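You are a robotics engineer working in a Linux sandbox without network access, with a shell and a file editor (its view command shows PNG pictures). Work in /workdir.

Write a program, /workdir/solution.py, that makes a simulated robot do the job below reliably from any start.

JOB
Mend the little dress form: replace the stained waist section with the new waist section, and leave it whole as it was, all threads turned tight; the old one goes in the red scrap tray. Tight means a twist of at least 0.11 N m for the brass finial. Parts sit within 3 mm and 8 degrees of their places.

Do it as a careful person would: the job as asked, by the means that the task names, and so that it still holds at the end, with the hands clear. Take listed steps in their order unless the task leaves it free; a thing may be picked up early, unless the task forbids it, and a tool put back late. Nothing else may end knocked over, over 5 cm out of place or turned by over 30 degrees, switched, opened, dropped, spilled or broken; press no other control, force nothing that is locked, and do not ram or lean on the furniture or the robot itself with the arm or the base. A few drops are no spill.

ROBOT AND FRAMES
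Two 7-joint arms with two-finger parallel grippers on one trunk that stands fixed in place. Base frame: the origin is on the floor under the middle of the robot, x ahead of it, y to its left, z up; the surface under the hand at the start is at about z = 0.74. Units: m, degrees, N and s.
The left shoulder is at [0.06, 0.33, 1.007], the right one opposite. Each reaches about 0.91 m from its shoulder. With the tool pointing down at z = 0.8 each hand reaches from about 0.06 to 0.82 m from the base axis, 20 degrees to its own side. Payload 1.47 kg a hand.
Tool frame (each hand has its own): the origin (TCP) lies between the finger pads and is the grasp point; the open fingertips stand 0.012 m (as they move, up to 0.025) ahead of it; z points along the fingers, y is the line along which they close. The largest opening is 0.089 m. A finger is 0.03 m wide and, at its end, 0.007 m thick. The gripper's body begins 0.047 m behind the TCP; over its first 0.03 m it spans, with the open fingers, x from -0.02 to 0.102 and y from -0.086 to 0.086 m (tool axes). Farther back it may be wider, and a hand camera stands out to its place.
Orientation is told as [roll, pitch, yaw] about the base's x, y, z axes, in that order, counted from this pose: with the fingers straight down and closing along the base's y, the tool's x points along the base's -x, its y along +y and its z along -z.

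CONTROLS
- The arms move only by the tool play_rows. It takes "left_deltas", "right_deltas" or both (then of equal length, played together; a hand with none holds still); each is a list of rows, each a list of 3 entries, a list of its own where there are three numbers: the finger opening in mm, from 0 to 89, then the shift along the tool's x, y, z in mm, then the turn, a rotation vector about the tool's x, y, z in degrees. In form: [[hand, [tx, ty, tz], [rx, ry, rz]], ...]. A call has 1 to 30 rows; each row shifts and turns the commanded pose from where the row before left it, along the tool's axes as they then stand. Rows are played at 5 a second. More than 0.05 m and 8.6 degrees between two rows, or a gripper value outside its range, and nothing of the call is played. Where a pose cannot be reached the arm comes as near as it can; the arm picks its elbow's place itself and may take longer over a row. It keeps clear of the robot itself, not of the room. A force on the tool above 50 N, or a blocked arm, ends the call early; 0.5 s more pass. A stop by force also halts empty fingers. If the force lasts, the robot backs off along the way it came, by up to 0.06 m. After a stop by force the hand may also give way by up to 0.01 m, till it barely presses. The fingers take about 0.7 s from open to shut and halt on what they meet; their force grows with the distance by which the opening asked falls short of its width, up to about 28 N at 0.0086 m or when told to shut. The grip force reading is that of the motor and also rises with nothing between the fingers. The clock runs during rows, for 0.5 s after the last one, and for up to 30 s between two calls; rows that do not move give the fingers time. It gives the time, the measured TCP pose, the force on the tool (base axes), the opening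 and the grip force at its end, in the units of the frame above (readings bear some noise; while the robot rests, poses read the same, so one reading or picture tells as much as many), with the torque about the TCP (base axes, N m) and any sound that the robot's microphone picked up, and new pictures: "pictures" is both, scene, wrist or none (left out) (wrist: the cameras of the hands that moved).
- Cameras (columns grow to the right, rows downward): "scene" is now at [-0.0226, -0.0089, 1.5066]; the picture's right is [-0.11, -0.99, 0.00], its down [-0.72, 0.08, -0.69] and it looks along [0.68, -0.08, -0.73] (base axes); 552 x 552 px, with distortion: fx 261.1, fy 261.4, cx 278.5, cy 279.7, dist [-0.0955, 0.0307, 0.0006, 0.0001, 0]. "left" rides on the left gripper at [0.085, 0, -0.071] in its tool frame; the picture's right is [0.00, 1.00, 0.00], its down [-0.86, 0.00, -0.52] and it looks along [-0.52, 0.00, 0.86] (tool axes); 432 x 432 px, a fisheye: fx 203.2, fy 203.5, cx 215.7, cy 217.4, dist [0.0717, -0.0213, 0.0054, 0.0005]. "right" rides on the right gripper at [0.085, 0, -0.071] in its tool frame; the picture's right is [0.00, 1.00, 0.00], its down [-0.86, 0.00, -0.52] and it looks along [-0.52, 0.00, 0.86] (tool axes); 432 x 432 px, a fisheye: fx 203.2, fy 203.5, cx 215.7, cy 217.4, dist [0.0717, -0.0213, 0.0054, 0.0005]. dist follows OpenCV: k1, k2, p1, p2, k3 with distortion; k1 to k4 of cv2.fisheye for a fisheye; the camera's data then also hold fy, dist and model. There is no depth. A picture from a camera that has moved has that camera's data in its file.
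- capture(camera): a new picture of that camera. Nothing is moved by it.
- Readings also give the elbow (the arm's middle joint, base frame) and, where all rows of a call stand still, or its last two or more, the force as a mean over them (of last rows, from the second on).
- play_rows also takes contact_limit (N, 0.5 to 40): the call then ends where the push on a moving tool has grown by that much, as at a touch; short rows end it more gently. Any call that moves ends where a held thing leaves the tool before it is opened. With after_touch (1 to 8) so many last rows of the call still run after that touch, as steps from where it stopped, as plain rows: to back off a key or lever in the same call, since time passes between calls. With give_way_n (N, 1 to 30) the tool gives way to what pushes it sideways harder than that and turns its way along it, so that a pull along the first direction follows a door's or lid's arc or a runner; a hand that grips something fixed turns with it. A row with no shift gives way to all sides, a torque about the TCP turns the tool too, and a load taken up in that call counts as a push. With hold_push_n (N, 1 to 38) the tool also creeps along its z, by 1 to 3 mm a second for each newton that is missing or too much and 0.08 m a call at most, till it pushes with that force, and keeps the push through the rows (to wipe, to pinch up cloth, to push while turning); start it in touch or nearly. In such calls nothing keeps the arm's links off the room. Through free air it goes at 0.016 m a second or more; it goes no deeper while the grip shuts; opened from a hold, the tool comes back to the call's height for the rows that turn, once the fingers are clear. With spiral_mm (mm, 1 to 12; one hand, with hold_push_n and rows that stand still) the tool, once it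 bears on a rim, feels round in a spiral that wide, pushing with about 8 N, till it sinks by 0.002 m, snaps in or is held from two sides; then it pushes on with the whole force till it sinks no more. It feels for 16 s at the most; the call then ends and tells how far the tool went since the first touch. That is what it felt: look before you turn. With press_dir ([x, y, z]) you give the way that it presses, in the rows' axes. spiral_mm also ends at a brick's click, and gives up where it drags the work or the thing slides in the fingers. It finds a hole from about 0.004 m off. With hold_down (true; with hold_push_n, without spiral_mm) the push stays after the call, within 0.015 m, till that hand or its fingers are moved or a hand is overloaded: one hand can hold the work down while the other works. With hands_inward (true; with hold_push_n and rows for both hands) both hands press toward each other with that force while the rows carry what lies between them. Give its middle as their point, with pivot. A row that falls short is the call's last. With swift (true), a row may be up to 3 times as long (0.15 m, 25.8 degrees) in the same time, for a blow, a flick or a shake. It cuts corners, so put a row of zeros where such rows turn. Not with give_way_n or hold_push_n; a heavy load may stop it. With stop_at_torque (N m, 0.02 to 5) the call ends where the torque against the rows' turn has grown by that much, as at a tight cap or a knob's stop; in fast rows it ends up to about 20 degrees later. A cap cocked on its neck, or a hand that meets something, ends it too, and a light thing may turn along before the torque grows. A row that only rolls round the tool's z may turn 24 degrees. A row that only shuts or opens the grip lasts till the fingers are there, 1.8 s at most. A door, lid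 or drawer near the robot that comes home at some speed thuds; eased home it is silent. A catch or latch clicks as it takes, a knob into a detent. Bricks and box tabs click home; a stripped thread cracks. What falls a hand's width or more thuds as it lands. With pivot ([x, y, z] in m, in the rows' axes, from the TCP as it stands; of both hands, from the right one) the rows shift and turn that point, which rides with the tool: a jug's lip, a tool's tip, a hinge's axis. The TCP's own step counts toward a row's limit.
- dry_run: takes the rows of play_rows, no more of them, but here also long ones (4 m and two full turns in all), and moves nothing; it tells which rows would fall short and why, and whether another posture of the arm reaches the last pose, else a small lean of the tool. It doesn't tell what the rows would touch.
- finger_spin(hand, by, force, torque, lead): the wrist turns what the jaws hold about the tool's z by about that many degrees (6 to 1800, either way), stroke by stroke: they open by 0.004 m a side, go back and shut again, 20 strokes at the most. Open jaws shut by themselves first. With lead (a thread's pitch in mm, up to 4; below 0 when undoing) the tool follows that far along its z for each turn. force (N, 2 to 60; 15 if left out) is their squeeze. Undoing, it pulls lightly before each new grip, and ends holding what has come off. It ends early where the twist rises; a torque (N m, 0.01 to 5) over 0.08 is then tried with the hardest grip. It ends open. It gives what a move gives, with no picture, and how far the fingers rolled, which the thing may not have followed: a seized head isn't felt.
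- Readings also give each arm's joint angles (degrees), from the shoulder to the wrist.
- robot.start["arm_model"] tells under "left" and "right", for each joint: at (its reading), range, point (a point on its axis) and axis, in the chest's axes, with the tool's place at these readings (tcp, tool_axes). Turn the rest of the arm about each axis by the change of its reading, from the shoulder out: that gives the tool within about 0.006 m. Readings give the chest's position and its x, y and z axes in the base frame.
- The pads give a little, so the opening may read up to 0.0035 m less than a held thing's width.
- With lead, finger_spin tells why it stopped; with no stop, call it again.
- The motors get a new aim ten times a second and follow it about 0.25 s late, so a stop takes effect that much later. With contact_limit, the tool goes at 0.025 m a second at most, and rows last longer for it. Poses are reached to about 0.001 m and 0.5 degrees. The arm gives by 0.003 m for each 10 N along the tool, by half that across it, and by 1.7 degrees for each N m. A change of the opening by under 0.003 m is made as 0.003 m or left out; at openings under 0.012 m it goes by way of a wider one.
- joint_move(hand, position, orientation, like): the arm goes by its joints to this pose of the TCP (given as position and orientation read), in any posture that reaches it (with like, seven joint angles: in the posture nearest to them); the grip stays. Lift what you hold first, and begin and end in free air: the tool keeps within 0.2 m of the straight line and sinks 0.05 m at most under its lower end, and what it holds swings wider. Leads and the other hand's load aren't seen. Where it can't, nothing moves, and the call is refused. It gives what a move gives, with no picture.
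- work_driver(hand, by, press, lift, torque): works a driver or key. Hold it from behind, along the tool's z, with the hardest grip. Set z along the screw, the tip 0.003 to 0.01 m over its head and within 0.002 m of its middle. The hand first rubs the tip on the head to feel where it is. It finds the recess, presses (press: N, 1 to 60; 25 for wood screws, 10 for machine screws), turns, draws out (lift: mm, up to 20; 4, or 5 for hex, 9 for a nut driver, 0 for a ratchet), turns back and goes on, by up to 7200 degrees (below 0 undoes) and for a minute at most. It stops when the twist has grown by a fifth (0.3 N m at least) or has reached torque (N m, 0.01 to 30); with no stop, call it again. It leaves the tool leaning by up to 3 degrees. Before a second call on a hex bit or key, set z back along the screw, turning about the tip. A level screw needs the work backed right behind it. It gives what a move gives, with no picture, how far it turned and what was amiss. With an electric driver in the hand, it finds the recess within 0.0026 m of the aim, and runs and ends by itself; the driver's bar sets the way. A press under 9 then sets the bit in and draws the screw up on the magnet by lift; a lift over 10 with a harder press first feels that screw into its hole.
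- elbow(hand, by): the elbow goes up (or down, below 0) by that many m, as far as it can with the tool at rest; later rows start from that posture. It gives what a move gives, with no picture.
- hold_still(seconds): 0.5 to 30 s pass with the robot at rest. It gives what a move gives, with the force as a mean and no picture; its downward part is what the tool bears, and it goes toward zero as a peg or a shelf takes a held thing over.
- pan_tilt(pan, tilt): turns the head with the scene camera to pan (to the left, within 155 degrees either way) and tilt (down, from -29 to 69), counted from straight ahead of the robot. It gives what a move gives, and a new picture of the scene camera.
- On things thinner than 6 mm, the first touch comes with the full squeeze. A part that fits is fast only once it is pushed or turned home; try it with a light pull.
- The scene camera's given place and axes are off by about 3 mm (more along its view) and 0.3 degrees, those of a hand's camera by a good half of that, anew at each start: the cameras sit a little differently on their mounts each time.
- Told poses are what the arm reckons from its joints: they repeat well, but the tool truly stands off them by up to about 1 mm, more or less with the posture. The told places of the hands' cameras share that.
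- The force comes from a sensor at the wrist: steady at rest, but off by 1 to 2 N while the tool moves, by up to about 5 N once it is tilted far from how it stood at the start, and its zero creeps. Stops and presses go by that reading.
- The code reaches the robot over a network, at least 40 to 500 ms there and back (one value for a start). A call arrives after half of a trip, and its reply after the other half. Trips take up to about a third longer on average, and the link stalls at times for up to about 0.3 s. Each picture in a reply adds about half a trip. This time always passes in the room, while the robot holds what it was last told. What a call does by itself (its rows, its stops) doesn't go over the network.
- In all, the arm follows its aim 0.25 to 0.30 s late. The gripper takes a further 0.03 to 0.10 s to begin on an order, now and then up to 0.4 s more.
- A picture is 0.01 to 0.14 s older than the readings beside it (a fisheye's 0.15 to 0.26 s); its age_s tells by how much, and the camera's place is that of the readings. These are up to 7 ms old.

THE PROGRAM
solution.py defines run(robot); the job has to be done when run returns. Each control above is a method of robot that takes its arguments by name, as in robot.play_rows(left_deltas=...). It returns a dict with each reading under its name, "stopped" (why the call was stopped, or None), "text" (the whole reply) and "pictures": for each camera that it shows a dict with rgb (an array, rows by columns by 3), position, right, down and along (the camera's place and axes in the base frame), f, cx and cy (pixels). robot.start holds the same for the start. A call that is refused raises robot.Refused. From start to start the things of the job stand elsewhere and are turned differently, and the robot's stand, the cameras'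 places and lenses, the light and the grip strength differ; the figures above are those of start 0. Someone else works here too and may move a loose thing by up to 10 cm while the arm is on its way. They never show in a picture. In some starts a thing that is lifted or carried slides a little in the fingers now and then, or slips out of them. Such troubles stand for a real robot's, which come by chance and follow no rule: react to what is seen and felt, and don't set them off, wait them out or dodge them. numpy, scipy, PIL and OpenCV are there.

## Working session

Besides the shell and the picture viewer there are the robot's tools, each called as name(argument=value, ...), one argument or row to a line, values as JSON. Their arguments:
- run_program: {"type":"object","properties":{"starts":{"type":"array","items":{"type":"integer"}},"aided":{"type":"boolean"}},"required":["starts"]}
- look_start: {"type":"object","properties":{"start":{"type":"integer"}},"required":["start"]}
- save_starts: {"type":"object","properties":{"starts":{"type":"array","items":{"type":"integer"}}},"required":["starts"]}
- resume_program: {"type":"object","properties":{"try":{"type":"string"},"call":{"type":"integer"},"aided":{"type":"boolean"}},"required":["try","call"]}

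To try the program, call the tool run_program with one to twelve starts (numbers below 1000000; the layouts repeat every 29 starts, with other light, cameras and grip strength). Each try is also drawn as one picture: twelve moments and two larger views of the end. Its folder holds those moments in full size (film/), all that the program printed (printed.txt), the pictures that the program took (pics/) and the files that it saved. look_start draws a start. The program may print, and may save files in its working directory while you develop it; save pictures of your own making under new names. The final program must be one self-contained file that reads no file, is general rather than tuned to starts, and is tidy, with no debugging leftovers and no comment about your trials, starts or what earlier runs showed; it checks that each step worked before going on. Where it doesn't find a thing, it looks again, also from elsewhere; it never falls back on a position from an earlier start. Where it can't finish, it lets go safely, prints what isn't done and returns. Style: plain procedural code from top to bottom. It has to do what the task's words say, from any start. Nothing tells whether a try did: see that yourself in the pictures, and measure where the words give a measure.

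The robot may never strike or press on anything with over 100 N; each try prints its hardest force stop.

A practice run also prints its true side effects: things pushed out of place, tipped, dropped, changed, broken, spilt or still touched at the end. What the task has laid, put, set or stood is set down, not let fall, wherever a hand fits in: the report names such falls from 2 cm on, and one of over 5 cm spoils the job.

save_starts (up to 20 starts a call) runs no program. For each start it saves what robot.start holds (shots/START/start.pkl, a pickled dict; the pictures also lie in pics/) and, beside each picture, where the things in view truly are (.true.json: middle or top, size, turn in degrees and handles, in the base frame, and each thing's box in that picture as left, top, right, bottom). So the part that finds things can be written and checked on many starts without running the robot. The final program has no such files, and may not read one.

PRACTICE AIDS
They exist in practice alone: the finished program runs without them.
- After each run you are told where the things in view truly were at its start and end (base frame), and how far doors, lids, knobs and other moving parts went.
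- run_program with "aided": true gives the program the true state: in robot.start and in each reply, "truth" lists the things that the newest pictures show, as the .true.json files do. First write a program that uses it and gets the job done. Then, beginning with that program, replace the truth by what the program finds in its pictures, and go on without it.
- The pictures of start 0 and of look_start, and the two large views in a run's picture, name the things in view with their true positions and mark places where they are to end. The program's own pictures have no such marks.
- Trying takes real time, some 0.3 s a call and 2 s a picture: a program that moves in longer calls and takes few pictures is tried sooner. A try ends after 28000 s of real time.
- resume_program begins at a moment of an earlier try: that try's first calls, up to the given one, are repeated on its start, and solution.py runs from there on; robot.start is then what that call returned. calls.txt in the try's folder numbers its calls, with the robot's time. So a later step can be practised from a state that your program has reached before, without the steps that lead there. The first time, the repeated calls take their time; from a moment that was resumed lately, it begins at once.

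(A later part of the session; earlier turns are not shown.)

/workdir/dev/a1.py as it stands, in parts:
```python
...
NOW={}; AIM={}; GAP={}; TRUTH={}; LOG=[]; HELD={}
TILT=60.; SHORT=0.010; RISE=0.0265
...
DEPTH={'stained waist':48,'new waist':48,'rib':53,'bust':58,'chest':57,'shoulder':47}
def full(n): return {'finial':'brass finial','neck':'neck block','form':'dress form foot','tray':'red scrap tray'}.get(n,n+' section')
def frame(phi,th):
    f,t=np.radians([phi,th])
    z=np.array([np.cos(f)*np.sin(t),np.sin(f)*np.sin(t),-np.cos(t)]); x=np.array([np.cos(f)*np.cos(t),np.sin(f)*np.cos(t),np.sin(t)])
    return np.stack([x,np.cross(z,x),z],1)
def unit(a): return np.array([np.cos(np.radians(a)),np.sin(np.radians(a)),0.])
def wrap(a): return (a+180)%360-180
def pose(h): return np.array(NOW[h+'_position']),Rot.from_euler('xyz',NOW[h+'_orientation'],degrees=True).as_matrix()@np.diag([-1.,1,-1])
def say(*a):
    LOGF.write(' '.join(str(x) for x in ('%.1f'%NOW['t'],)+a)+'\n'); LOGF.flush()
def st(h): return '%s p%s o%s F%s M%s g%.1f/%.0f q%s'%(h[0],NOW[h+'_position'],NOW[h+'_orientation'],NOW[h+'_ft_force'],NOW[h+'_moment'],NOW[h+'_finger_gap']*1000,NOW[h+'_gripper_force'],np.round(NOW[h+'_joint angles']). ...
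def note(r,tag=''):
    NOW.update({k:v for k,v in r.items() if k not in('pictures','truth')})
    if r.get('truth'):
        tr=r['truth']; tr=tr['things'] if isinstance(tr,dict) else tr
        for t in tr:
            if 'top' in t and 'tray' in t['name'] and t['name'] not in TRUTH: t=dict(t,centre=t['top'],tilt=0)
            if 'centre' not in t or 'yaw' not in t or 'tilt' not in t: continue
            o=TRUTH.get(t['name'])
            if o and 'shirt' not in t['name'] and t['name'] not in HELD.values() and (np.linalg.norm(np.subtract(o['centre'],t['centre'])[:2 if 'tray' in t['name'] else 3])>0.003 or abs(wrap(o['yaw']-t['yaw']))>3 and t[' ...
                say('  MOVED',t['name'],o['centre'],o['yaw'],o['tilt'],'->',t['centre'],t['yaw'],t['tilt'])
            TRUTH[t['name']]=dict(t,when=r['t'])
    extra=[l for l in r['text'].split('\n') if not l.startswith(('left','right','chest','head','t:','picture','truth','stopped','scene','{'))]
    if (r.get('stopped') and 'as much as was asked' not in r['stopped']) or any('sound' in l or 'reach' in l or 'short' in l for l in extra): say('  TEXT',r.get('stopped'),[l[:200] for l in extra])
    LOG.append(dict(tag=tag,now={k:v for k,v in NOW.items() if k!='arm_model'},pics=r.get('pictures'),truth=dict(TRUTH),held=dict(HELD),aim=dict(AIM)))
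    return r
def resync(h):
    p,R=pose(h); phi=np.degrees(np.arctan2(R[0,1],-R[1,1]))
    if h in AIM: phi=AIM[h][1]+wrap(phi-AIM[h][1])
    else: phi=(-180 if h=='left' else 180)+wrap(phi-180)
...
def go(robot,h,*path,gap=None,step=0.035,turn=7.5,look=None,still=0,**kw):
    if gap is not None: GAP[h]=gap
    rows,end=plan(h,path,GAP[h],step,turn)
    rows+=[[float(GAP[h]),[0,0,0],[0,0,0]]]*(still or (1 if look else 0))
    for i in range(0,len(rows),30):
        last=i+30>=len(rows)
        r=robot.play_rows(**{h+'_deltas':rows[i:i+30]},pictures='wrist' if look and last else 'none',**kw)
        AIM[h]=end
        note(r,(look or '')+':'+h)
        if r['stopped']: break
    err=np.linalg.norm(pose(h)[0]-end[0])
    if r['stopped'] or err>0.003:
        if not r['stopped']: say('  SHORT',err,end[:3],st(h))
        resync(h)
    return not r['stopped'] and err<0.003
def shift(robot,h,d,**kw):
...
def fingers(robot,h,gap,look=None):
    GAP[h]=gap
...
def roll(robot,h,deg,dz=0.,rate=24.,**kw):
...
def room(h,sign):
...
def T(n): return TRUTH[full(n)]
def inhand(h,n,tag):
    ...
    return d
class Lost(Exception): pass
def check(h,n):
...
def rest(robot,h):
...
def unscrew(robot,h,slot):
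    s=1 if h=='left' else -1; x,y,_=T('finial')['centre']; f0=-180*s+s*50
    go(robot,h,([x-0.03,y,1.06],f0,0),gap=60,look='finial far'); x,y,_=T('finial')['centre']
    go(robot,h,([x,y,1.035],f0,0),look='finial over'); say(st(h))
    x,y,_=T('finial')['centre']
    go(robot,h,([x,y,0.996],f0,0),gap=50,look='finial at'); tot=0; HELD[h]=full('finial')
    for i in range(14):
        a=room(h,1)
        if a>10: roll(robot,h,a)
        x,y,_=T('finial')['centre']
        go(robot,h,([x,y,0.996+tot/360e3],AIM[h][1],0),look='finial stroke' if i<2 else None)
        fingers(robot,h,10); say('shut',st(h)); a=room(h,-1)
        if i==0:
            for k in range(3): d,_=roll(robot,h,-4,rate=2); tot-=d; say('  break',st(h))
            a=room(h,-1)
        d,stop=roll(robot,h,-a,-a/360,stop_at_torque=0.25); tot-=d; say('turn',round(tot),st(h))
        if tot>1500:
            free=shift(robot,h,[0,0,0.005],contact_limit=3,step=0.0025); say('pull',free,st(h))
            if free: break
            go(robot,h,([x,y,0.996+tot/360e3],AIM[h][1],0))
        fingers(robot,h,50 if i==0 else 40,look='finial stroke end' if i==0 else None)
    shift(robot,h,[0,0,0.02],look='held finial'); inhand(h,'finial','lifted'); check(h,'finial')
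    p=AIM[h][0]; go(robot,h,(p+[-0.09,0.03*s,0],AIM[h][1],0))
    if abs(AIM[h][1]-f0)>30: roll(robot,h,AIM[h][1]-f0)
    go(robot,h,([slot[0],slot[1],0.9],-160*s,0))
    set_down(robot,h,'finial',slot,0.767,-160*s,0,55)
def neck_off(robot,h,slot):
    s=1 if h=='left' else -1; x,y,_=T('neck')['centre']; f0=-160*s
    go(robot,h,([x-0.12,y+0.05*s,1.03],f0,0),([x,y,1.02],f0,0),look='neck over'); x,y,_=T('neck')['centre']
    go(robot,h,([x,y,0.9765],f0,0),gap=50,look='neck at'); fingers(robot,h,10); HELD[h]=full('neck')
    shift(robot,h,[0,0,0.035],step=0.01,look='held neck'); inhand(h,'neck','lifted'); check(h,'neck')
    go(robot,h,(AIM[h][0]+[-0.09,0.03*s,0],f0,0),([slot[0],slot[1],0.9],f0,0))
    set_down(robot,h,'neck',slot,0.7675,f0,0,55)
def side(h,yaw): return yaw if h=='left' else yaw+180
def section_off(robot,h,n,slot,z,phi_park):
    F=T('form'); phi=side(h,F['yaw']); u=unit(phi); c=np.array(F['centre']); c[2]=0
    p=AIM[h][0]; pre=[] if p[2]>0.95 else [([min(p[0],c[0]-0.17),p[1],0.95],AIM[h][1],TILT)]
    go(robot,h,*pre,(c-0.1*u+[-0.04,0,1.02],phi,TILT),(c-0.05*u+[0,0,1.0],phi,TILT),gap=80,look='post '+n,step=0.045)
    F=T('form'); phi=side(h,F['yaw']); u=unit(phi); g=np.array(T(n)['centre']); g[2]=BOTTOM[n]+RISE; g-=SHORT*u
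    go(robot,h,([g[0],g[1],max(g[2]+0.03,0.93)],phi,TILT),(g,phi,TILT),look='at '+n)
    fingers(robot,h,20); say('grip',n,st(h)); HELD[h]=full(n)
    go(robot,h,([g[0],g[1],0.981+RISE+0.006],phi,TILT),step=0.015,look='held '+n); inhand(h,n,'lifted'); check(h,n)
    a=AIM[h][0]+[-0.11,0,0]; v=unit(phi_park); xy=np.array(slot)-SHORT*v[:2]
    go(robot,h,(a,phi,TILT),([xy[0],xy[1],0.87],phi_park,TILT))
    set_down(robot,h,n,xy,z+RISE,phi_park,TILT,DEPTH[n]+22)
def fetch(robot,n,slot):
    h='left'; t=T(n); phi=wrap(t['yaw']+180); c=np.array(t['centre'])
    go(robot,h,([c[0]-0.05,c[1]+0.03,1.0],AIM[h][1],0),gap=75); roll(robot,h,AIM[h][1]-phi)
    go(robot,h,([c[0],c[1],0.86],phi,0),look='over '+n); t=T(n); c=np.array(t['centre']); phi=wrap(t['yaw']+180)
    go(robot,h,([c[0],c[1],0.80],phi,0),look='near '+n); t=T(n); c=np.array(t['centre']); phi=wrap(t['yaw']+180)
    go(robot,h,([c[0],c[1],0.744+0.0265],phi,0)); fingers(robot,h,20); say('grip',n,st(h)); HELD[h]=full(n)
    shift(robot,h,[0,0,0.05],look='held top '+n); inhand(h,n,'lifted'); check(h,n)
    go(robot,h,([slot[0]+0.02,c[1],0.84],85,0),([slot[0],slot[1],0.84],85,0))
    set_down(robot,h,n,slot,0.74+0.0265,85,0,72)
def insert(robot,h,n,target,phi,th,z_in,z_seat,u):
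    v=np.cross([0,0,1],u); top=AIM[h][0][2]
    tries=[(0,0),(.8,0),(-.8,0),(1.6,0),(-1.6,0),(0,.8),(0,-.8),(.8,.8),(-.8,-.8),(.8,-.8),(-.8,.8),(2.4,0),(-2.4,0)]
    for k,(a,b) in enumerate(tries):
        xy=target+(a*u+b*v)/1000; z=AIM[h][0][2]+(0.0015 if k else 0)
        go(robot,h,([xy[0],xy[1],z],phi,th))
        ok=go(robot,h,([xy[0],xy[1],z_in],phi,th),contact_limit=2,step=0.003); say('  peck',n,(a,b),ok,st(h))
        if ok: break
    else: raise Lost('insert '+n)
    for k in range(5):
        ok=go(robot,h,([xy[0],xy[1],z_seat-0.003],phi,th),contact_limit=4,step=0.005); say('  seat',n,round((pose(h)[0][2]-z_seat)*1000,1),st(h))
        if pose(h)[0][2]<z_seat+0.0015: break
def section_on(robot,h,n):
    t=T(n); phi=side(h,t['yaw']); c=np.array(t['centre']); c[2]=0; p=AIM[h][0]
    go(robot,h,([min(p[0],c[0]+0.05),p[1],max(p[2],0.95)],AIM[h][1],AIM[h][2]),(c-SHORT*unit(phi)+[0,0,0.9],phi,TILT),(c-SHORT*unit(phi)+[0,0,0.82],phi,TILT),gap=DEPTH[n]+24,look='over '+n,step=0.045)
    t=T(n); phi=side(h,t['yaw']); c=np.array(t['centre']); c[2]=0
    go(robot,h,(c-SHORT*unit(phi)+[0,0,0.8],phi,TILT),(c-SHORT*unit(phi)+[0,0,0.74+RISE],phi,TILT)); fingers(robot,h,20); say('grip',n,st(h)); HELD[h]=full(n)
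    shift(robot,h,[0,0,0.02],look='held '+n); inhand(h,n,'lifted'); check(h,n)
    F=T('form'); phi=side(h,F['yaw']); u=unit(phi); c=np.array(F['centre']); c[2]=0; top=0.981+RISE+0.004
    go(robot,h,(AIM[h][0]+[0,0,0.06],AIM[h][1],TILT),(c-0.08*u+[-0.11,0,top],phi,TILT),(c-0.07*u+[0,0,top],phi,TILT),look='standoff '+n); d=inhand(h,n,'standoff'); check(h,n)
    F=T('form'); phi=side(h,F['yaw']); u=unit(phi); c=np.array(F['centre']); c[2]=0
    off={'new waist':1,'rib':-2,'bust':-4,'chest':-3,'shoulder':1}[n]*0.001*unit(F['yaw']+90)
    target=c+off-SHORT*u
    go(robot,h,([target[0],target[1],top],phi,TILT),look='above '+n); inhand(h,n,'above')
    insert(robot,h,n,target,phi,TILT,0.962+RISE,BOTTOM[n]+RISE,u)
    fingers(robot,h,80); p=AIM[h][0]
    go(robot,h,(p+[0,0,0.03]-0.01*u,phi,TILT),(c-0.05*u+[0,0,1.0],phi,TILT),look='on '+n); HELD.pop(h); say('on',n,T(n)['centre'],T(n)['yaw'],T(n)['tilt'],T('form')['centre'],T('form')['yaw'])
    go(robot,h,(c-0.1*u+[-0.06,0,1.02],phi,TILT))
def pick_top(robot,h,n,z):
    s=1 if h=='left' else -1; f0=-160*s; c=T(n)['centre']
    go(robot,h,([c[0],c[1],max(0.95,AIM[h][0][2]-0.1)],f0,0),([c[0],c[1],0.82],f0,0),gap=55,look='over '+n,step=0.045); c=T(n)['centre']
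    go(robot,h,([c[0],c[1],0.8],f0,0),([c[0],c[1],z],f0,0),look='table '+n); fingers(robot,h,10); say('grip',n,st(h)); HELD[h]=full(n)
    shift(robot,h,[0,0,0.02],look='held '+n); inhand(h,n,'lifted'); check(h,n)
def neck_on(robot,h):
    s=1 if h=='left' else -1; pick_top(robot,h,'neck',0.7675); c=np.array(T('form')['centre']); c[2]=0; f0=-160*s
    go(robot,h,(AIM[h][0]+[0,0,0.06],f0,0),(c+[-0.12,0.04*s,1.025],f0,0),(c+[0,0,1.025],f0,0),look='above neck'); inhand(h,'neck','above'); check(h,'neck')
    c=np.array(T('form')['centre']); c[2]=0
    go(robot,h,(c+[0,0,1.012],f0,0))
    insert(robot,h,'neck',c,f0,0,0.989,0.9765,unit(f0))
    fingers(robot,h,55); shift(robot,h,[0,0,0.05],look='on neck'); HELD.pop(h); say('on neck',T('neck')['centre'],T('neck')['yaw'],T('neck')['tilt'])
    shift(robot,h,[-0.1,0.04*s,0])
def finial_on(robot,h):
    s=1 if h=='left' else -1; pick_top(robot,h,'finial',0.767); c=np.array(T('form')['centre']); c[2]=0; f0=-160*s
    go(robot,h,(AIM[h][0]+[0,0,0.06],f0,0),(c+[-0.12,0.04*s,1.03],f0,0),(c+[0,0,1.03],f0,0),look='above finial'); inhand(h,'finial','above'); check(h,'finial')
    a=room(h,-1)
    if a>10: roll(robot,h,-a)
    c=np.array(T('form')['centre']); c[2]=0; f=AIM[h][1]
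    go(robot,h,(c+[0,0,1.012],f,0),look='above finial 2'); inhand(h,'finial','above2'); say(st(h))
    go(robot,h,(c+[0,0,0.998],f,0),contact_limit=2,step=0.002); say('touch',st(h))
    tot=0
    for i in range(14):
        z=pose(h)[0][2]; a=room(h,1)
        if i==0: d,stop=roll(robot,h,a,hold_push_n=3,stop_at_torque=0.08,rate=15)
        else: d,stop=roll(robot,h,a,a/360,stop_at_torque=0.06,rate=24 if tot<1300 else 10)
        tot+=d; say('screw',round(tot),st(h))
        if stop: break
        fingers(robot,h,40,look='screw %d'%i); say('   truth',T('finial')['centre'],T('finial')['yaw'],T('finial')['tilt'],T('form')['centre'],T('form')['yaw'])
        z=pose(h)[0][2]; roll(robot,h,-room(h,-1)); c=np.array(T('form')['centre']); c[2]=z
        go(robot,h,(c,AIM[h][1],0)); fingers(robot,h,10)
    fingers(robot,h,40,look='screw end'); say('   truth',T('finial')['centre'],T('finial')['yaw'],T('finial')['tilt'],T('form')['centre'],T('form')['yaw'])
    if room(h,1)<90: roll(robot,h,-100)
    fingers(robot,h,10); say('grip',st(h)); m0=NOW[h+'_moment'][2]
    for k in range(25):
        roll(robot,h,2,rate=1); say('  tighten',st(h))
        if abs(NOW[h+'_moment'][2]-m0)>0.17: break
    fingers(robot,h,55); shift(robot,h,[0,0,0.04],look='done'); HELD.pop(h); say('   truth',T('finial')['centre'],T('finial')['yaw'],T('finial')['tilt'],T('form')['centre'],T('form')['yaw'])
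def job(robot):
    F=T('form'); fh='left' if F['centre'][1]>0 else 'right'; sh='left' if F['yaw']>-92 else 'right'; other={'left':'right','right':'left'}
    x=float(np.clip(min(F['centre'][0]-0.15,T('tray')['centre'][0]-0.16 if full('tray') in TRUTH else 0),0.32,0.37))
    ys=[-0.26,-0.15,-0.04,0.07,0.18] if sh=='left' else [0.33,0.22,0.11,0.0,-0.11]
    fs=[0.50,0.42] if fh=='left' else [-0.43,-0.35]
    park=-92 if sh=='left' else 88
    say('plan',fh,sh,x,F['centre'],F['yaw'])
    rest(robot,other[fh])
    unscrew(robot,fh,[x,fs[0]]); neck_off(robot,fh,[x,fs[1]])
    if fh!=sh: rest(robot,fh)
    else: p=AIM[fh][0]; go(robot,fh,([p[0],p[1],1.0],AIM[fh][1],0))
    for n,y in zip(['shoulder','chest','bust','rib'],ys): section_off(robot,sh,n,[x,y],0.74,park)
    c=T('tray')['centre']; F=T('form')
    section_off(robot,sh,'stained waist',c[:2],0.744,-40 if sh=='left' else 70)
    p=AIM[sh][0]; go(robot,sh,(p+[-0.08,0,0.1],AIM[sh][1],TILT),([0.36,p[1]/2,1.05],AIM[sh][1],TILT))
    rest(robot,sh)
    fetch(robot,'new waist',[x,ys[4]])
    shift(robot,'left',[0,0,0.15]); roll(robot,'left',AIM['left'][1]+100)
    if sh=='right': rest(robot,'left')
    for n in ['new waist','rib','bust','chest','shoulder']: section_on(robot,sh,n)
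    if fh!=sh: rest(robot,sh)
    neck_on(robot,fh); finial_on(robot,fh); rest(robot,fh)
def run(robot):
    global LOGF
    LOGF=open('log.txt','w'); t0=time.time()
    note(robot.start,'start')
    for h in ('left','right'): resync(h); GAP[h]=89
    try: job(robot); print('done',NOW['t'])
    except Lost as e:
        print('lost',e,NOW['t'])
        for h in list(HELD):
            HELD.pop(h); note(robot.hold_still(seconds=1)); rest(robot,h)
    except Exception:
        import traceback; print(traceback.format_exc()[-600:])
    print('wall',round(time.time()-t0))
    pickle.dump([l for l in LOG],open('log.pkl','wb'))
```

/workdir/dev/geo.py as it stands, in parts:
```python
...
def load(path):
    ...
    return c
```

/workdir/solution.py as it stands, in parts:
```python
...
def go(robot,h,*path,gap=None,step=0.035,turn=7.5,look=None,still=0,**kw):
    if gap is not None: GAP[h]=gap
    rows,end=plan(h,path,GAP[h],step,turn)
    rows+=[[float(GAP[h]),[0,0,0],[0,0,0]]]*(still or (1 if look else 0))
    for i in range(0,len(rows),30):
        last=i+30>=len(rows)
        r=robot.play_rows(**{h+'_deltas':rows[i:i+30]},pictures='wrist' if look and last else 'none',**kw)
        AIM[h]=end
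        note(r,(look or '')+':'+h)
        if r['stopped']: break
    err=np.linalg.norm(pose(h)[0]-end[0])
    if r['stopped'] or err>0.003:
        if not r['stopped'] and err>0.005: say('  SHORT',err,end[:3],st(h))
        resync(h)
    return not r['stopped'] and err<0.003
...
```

```bash
cd /workdir && df -h . | tail -1 && python3 - <<'E'
s=open('dev/a1.py').read()
s=s.replace("if not r['stopped']: say('  SHORT'","if not r['stopped'] and err>0.005: say('  SHORT'")
s=s.replace("if r['stopped'] or err>0.003:","if r['stopped'] or err>0.005:").replace("return not r['stopped'] and err<0.003","return not r['stopped'] and err<0.005")
# insertion
i=s.index('def insert('); j=s.index('def section_on(')
s=s[:i]+'''def insert(robot,h,n,target,phi,th,z_in,z_seat,u):
    xy=np.array(target[:2]); down=(frame(phi,th).T@[0,0,-1]).tolist()
    for k in range(8):
        go(robot,h,([xy[0],xy[1],z_seat-0.006],phi,th),contact_limit=5,step=0.005,give_way_n=1.5); resync(h); check(h,n)
        z=pose(h)[0][2]; say('  down',n,round((z-z_seat)*1000,1),st(h))
        if z<z_seat+0.003: break
        note(robot.play_rows(**{h+'_deltas':[[float(GAP[h]),[0,0,0],[0,0,0]]]*3},hold_push_n=5,press_dir=down,spiral_mm=4)); resync(h); check(h,n)
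        xy=pose(h)[0][:2]; z=pose(h)[0][2]; say('  spiral',n,round((z-z_seat)*1000,1),st(h))
        if z<z_seat+0.003: break
    else: say('  NOT SEATED')
    shift(robot,h,[0,0,0],look='seated '+n); inhand(h,n,'seated')
'''+s[j:]
# steady look before picking from the table
i=s.index('def section_on('); j=s.index("    F=T('form'); phi=side(h,F['yaw']); u=unit(phi); c=np.array(F['centre']); c[2]=0; top=")
s=s[:i]+'''def section_on(robot,h,n):
    t=T(n); phi=side(h,t['yaw']); c=np.array(t['centre']); c[2]=0; p=AIM[h][0]
    if t['tilt']>10 or abs(wrap(t['yaw']+90))>40: raise Lost('odd pose '+n)
    go(robot,h,([min(p[0],c[0]+0.05),p[1],max(p[2],0.95)],AIM[h][1],AIM[h][2]),(c-SHORT*unit(phi)+[0,0,0.9],phi,TILT),(c-SHORT*unit(phi)+[0,0,0.84],phi,TILT),gap=DEPTH[n]+24,look='over '+n,step=0.045)
    for k in range(6):
        t=T(n); phi=side(h,t['yaw']); c=np.array(t['centre']); c[2]=0
        go(robot,h,(c-SHORT*unit(phi)+[0,0,0.8],phi,TILT),look='near '+n)
        if np.linalg.norm((T(n)['centre']-c)[:2])>0.0015: continue
        go(robot,h,(c-SHORT*unit(phi)+[0,0,0.74+RISE],phi,TILT),contact_limit=4,look='table '+n)
        if np.linalg.norm((T(n)['centre']-c)[:2])<0.0015: break
        shift(robot,h,[0,0,0.034])
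    fingers(robot,h,20); say('grip',n,st(h)); HELD[h]=full(n)
    shift(robot,h,[0,0,0.02],look='held '+n); inhand(h,n,'lifted'); check(h,n)
'''+s[j:]
s=s.replace("""(c-0.08*u+[-0.11,0,top],phi,TILT),(c-0.07*u+[0,0,top],phi,TILT),look='standoff '+n)""","""(c-0.10*u+[-0.11,0,top],phi,TILT),look='standoff '+n)""")
s=s.replace("""    go(robot,h,([target[0],target[1],top],phi,TILT),look='above '+n); inhand(h,n,'above')""","""    go(robot,h,([target[0],target[1],top],phi,TILT),look='above '+n); inhand(h,n,'above'); check(h,n)""")
i=s.index('def pick_top('); j=s.index('def neck_on(')
s=s[:i]+'''def pick_top(robot,h,n,z):
    s=1 if h=='left' else -1; f0=-160*s; c=T(n)['centre']
    if T(n)['tilt']>10: raise Lost('odd pose '+n)
    go(robot,h,([c[0],c[1],max(0.95,AIM[h][0][2]-0.1)],f0,0),([c[0],c[1],0.85],f0,0),gap=60,look='over '+n,step=0.045)
    for k in range(6):
        c=np.array(T(n)['centre'])
        go(robot,h,([c[0],c[1],0.805],f0,0),look='near '+n)
        if np.linalg.norm((T(n)['centre']-c)[:2])>0.0015: continue
        go(robot,h,([c[0],c[1],z],f0,0),look='table '+n,contact_limit=4)
        if np.linalg.norm((T(n)['centre']-c)[:2])<0.0015: break
        shift(robot,h,[0,0,0.04])
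    fingers(robot,h,10); say('grip',n,st(h)); HELD[h]=full(n)
    shift(robot,h,[0,0,0.02],look='held '+n); inhand(h,n,'lifted'); check(h,n)
'''+s[j:]
s=s.replace("(c+[-0.12,0.04*s,1.025],f0,0),(c+[0,0,1.025],f0,0),look='above neck')","(c+[-0.1,0.1*s,1.025],f0,0),look='standoff neck'); go(robot,h,(c+[0,0,1.025],f0,0),look='above neck')")
s=s.replace("(c+[-0.12,0.04*s,1.03],f0,0),(c+[0,0,1.03],f0,0),look='above finial')","(c+[-0.1,0.1*s,1.03],f0,0),look='standoff finial'); go(robot,h,(c+[0,0,1.03],f0,0),look='above finial')")
i=s.index("    tot=0\n    for i in range(14):\n        z=pose(h)[0][2]; a=room(h,1)"); j=s.index("    fingers(robot,h,40,look='screw end')")
s=s[:i]+'''    note(robot.play_rows(**{h+'_deltas':[[10.,[0,0,0],[0,0,0]]]*3},hold_push_n=4,spiral_mm=3)); resync(h); say('spiral',st(h)); check(h,'finial')
    shift(robot,h,[0,0,0],look='finial set'); inhand(h,'finial','set')
    tot=0; c=pose(h)[0]
    for i in range(14):
        a=room(h,1)
        if i==0: d,stop=roll(robot,h,a,hold_push_n=3,stop_at_torque=0.08,rate=15); z0=pose(h)[0][2]+d/360e3
        else: d,stop=roll(robot,h,a,a/360,stop_at_torque=0.06,rate=24 if tot<1500 else 12)
        tot+=d; say('screw',round(tot),st(h))
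        if stop: break
        fingers(robot,h,40,look='screw %d'%i if i in(0,3) else None); say('   truth',T('finial')['centre'],T('finial')['yaw'],T('finial')['tilt'],T('form')['centre'],T('form')['yaw'])
        roll(robot,h,-room(h,-1)); c[2]=z0-tot/360e3
        go(robot,h,(c,AIM[h][1],0)); fingers(robot,h,10)
'''+s[j:]
s=s.replace("""    go(robot,h,([x,y,0.996],f0,0),gap=50,look='finial at'); tot=0""","""    go(robot,h,([x,y,0.996],f0,0),gap=55,look='finial at'); roll(robot,h,-180); shift(robot,h,[0,0,0],look='finial at'); roll(robot,h,90); shift(robot,h,[0,0,0],look='finial at'); tot=0""")
s=s.replace("""        x,y,_=T('finial')['centre']
        go(robot,h,([x,y,0.996+tot/360e3],AIM[h][1],0),look='finial stroke' if i<2 else None)""","""        go(robot,h,([x,y,0.996+tot/360e3],AIM[h][1],0))""")
s=s.replace("fingers(robot,h,50 if i==0 else 40,look='finial stroke end' if i==0 else None)","fingers(robot,h,40)").replace("if tot>1500:","if tot>1800:")
s=s.replace("    go(robot,h,([c[0]-0.05,c[1]+0.03,1.0],AIM[h][1],0),gap=75);","    go(robot,h,([c[0]-0.06,c[1]+0.02,0.9],-175,0),gap=75,look='oblique '+n); go(robot,h,([c[0]-0.05,c[1]+0.03,1.0],AIM[h][1],0),gap=75);")
# recovery
i=s.index('def job(robot):'); j=s.index('def run(robot):')
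job=s[i:j]
for f in ('unscrew','neck_off','section_off','fetch','section_on','neck_on','finial_on'):
    job=job.replace(f+'(robot,','attempt('+f+',robot,')
s=s[:i]+'''def attempt(f,robot,*a):
    for k in range(3):
        try: return f(robot,*a)
        except Lost as e:
            if not HELD: raise
            h=list(HELD)[0]; n=HELD.pop(h); say('LOST',e,st(h)); print('lost',e,NOW['t'])
            note(robot.hold_still(seconds=1)); shift(robot,h,[0,0,0],look='lost'); shift(robot,h,[0,0,0.05],gap=89,look='lost'); rest(robot,h); t=TRUTH[n]; say('  LIES',n,t['centre'],t['yaw'],t['tilt'],t['when']==NOW['t'])
            print(' lies',t['centre'],t['yaw'],t['tilt'])
            if t['centre'][2]<0.8 and f in(unscrew,neck_off,section_off,fetch): return
'''+job+s[j:]
s=s.replace("(r.get('stopped') and 'as much as was asked' not in r['stopped'])","(r.get('stopped') and 'as much as was asked' not in r['stopped'] and 'sank' not in r['stopped'])")
s=s.replace("    extra=[l for l","    if 'left the tool' in str(r.get('stopped')): print('slip',tag,r['t'],[r[h+'_position'] for h in HELD],list(HELD.values()))\n    extra=[l for l")
s=s.replace("print(traceback.format_exc()[-600:])","print(traceback.format_exc()[-200:])")
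open('dev/a2.py','w').write(s); open('solution.py','w').write(s)
import py_compile; py_compile.compile('solution.py')
import pickle
L=pickle.load(open('dev/layouts.pkl','rb')); print(type(L), L[0] if isinstance(L,list) else list(L)[:3])
E
```

```text
/dev/vda        252G  1.9G   80G   3% /
<class 'dict'> [0, 1, 2]
```

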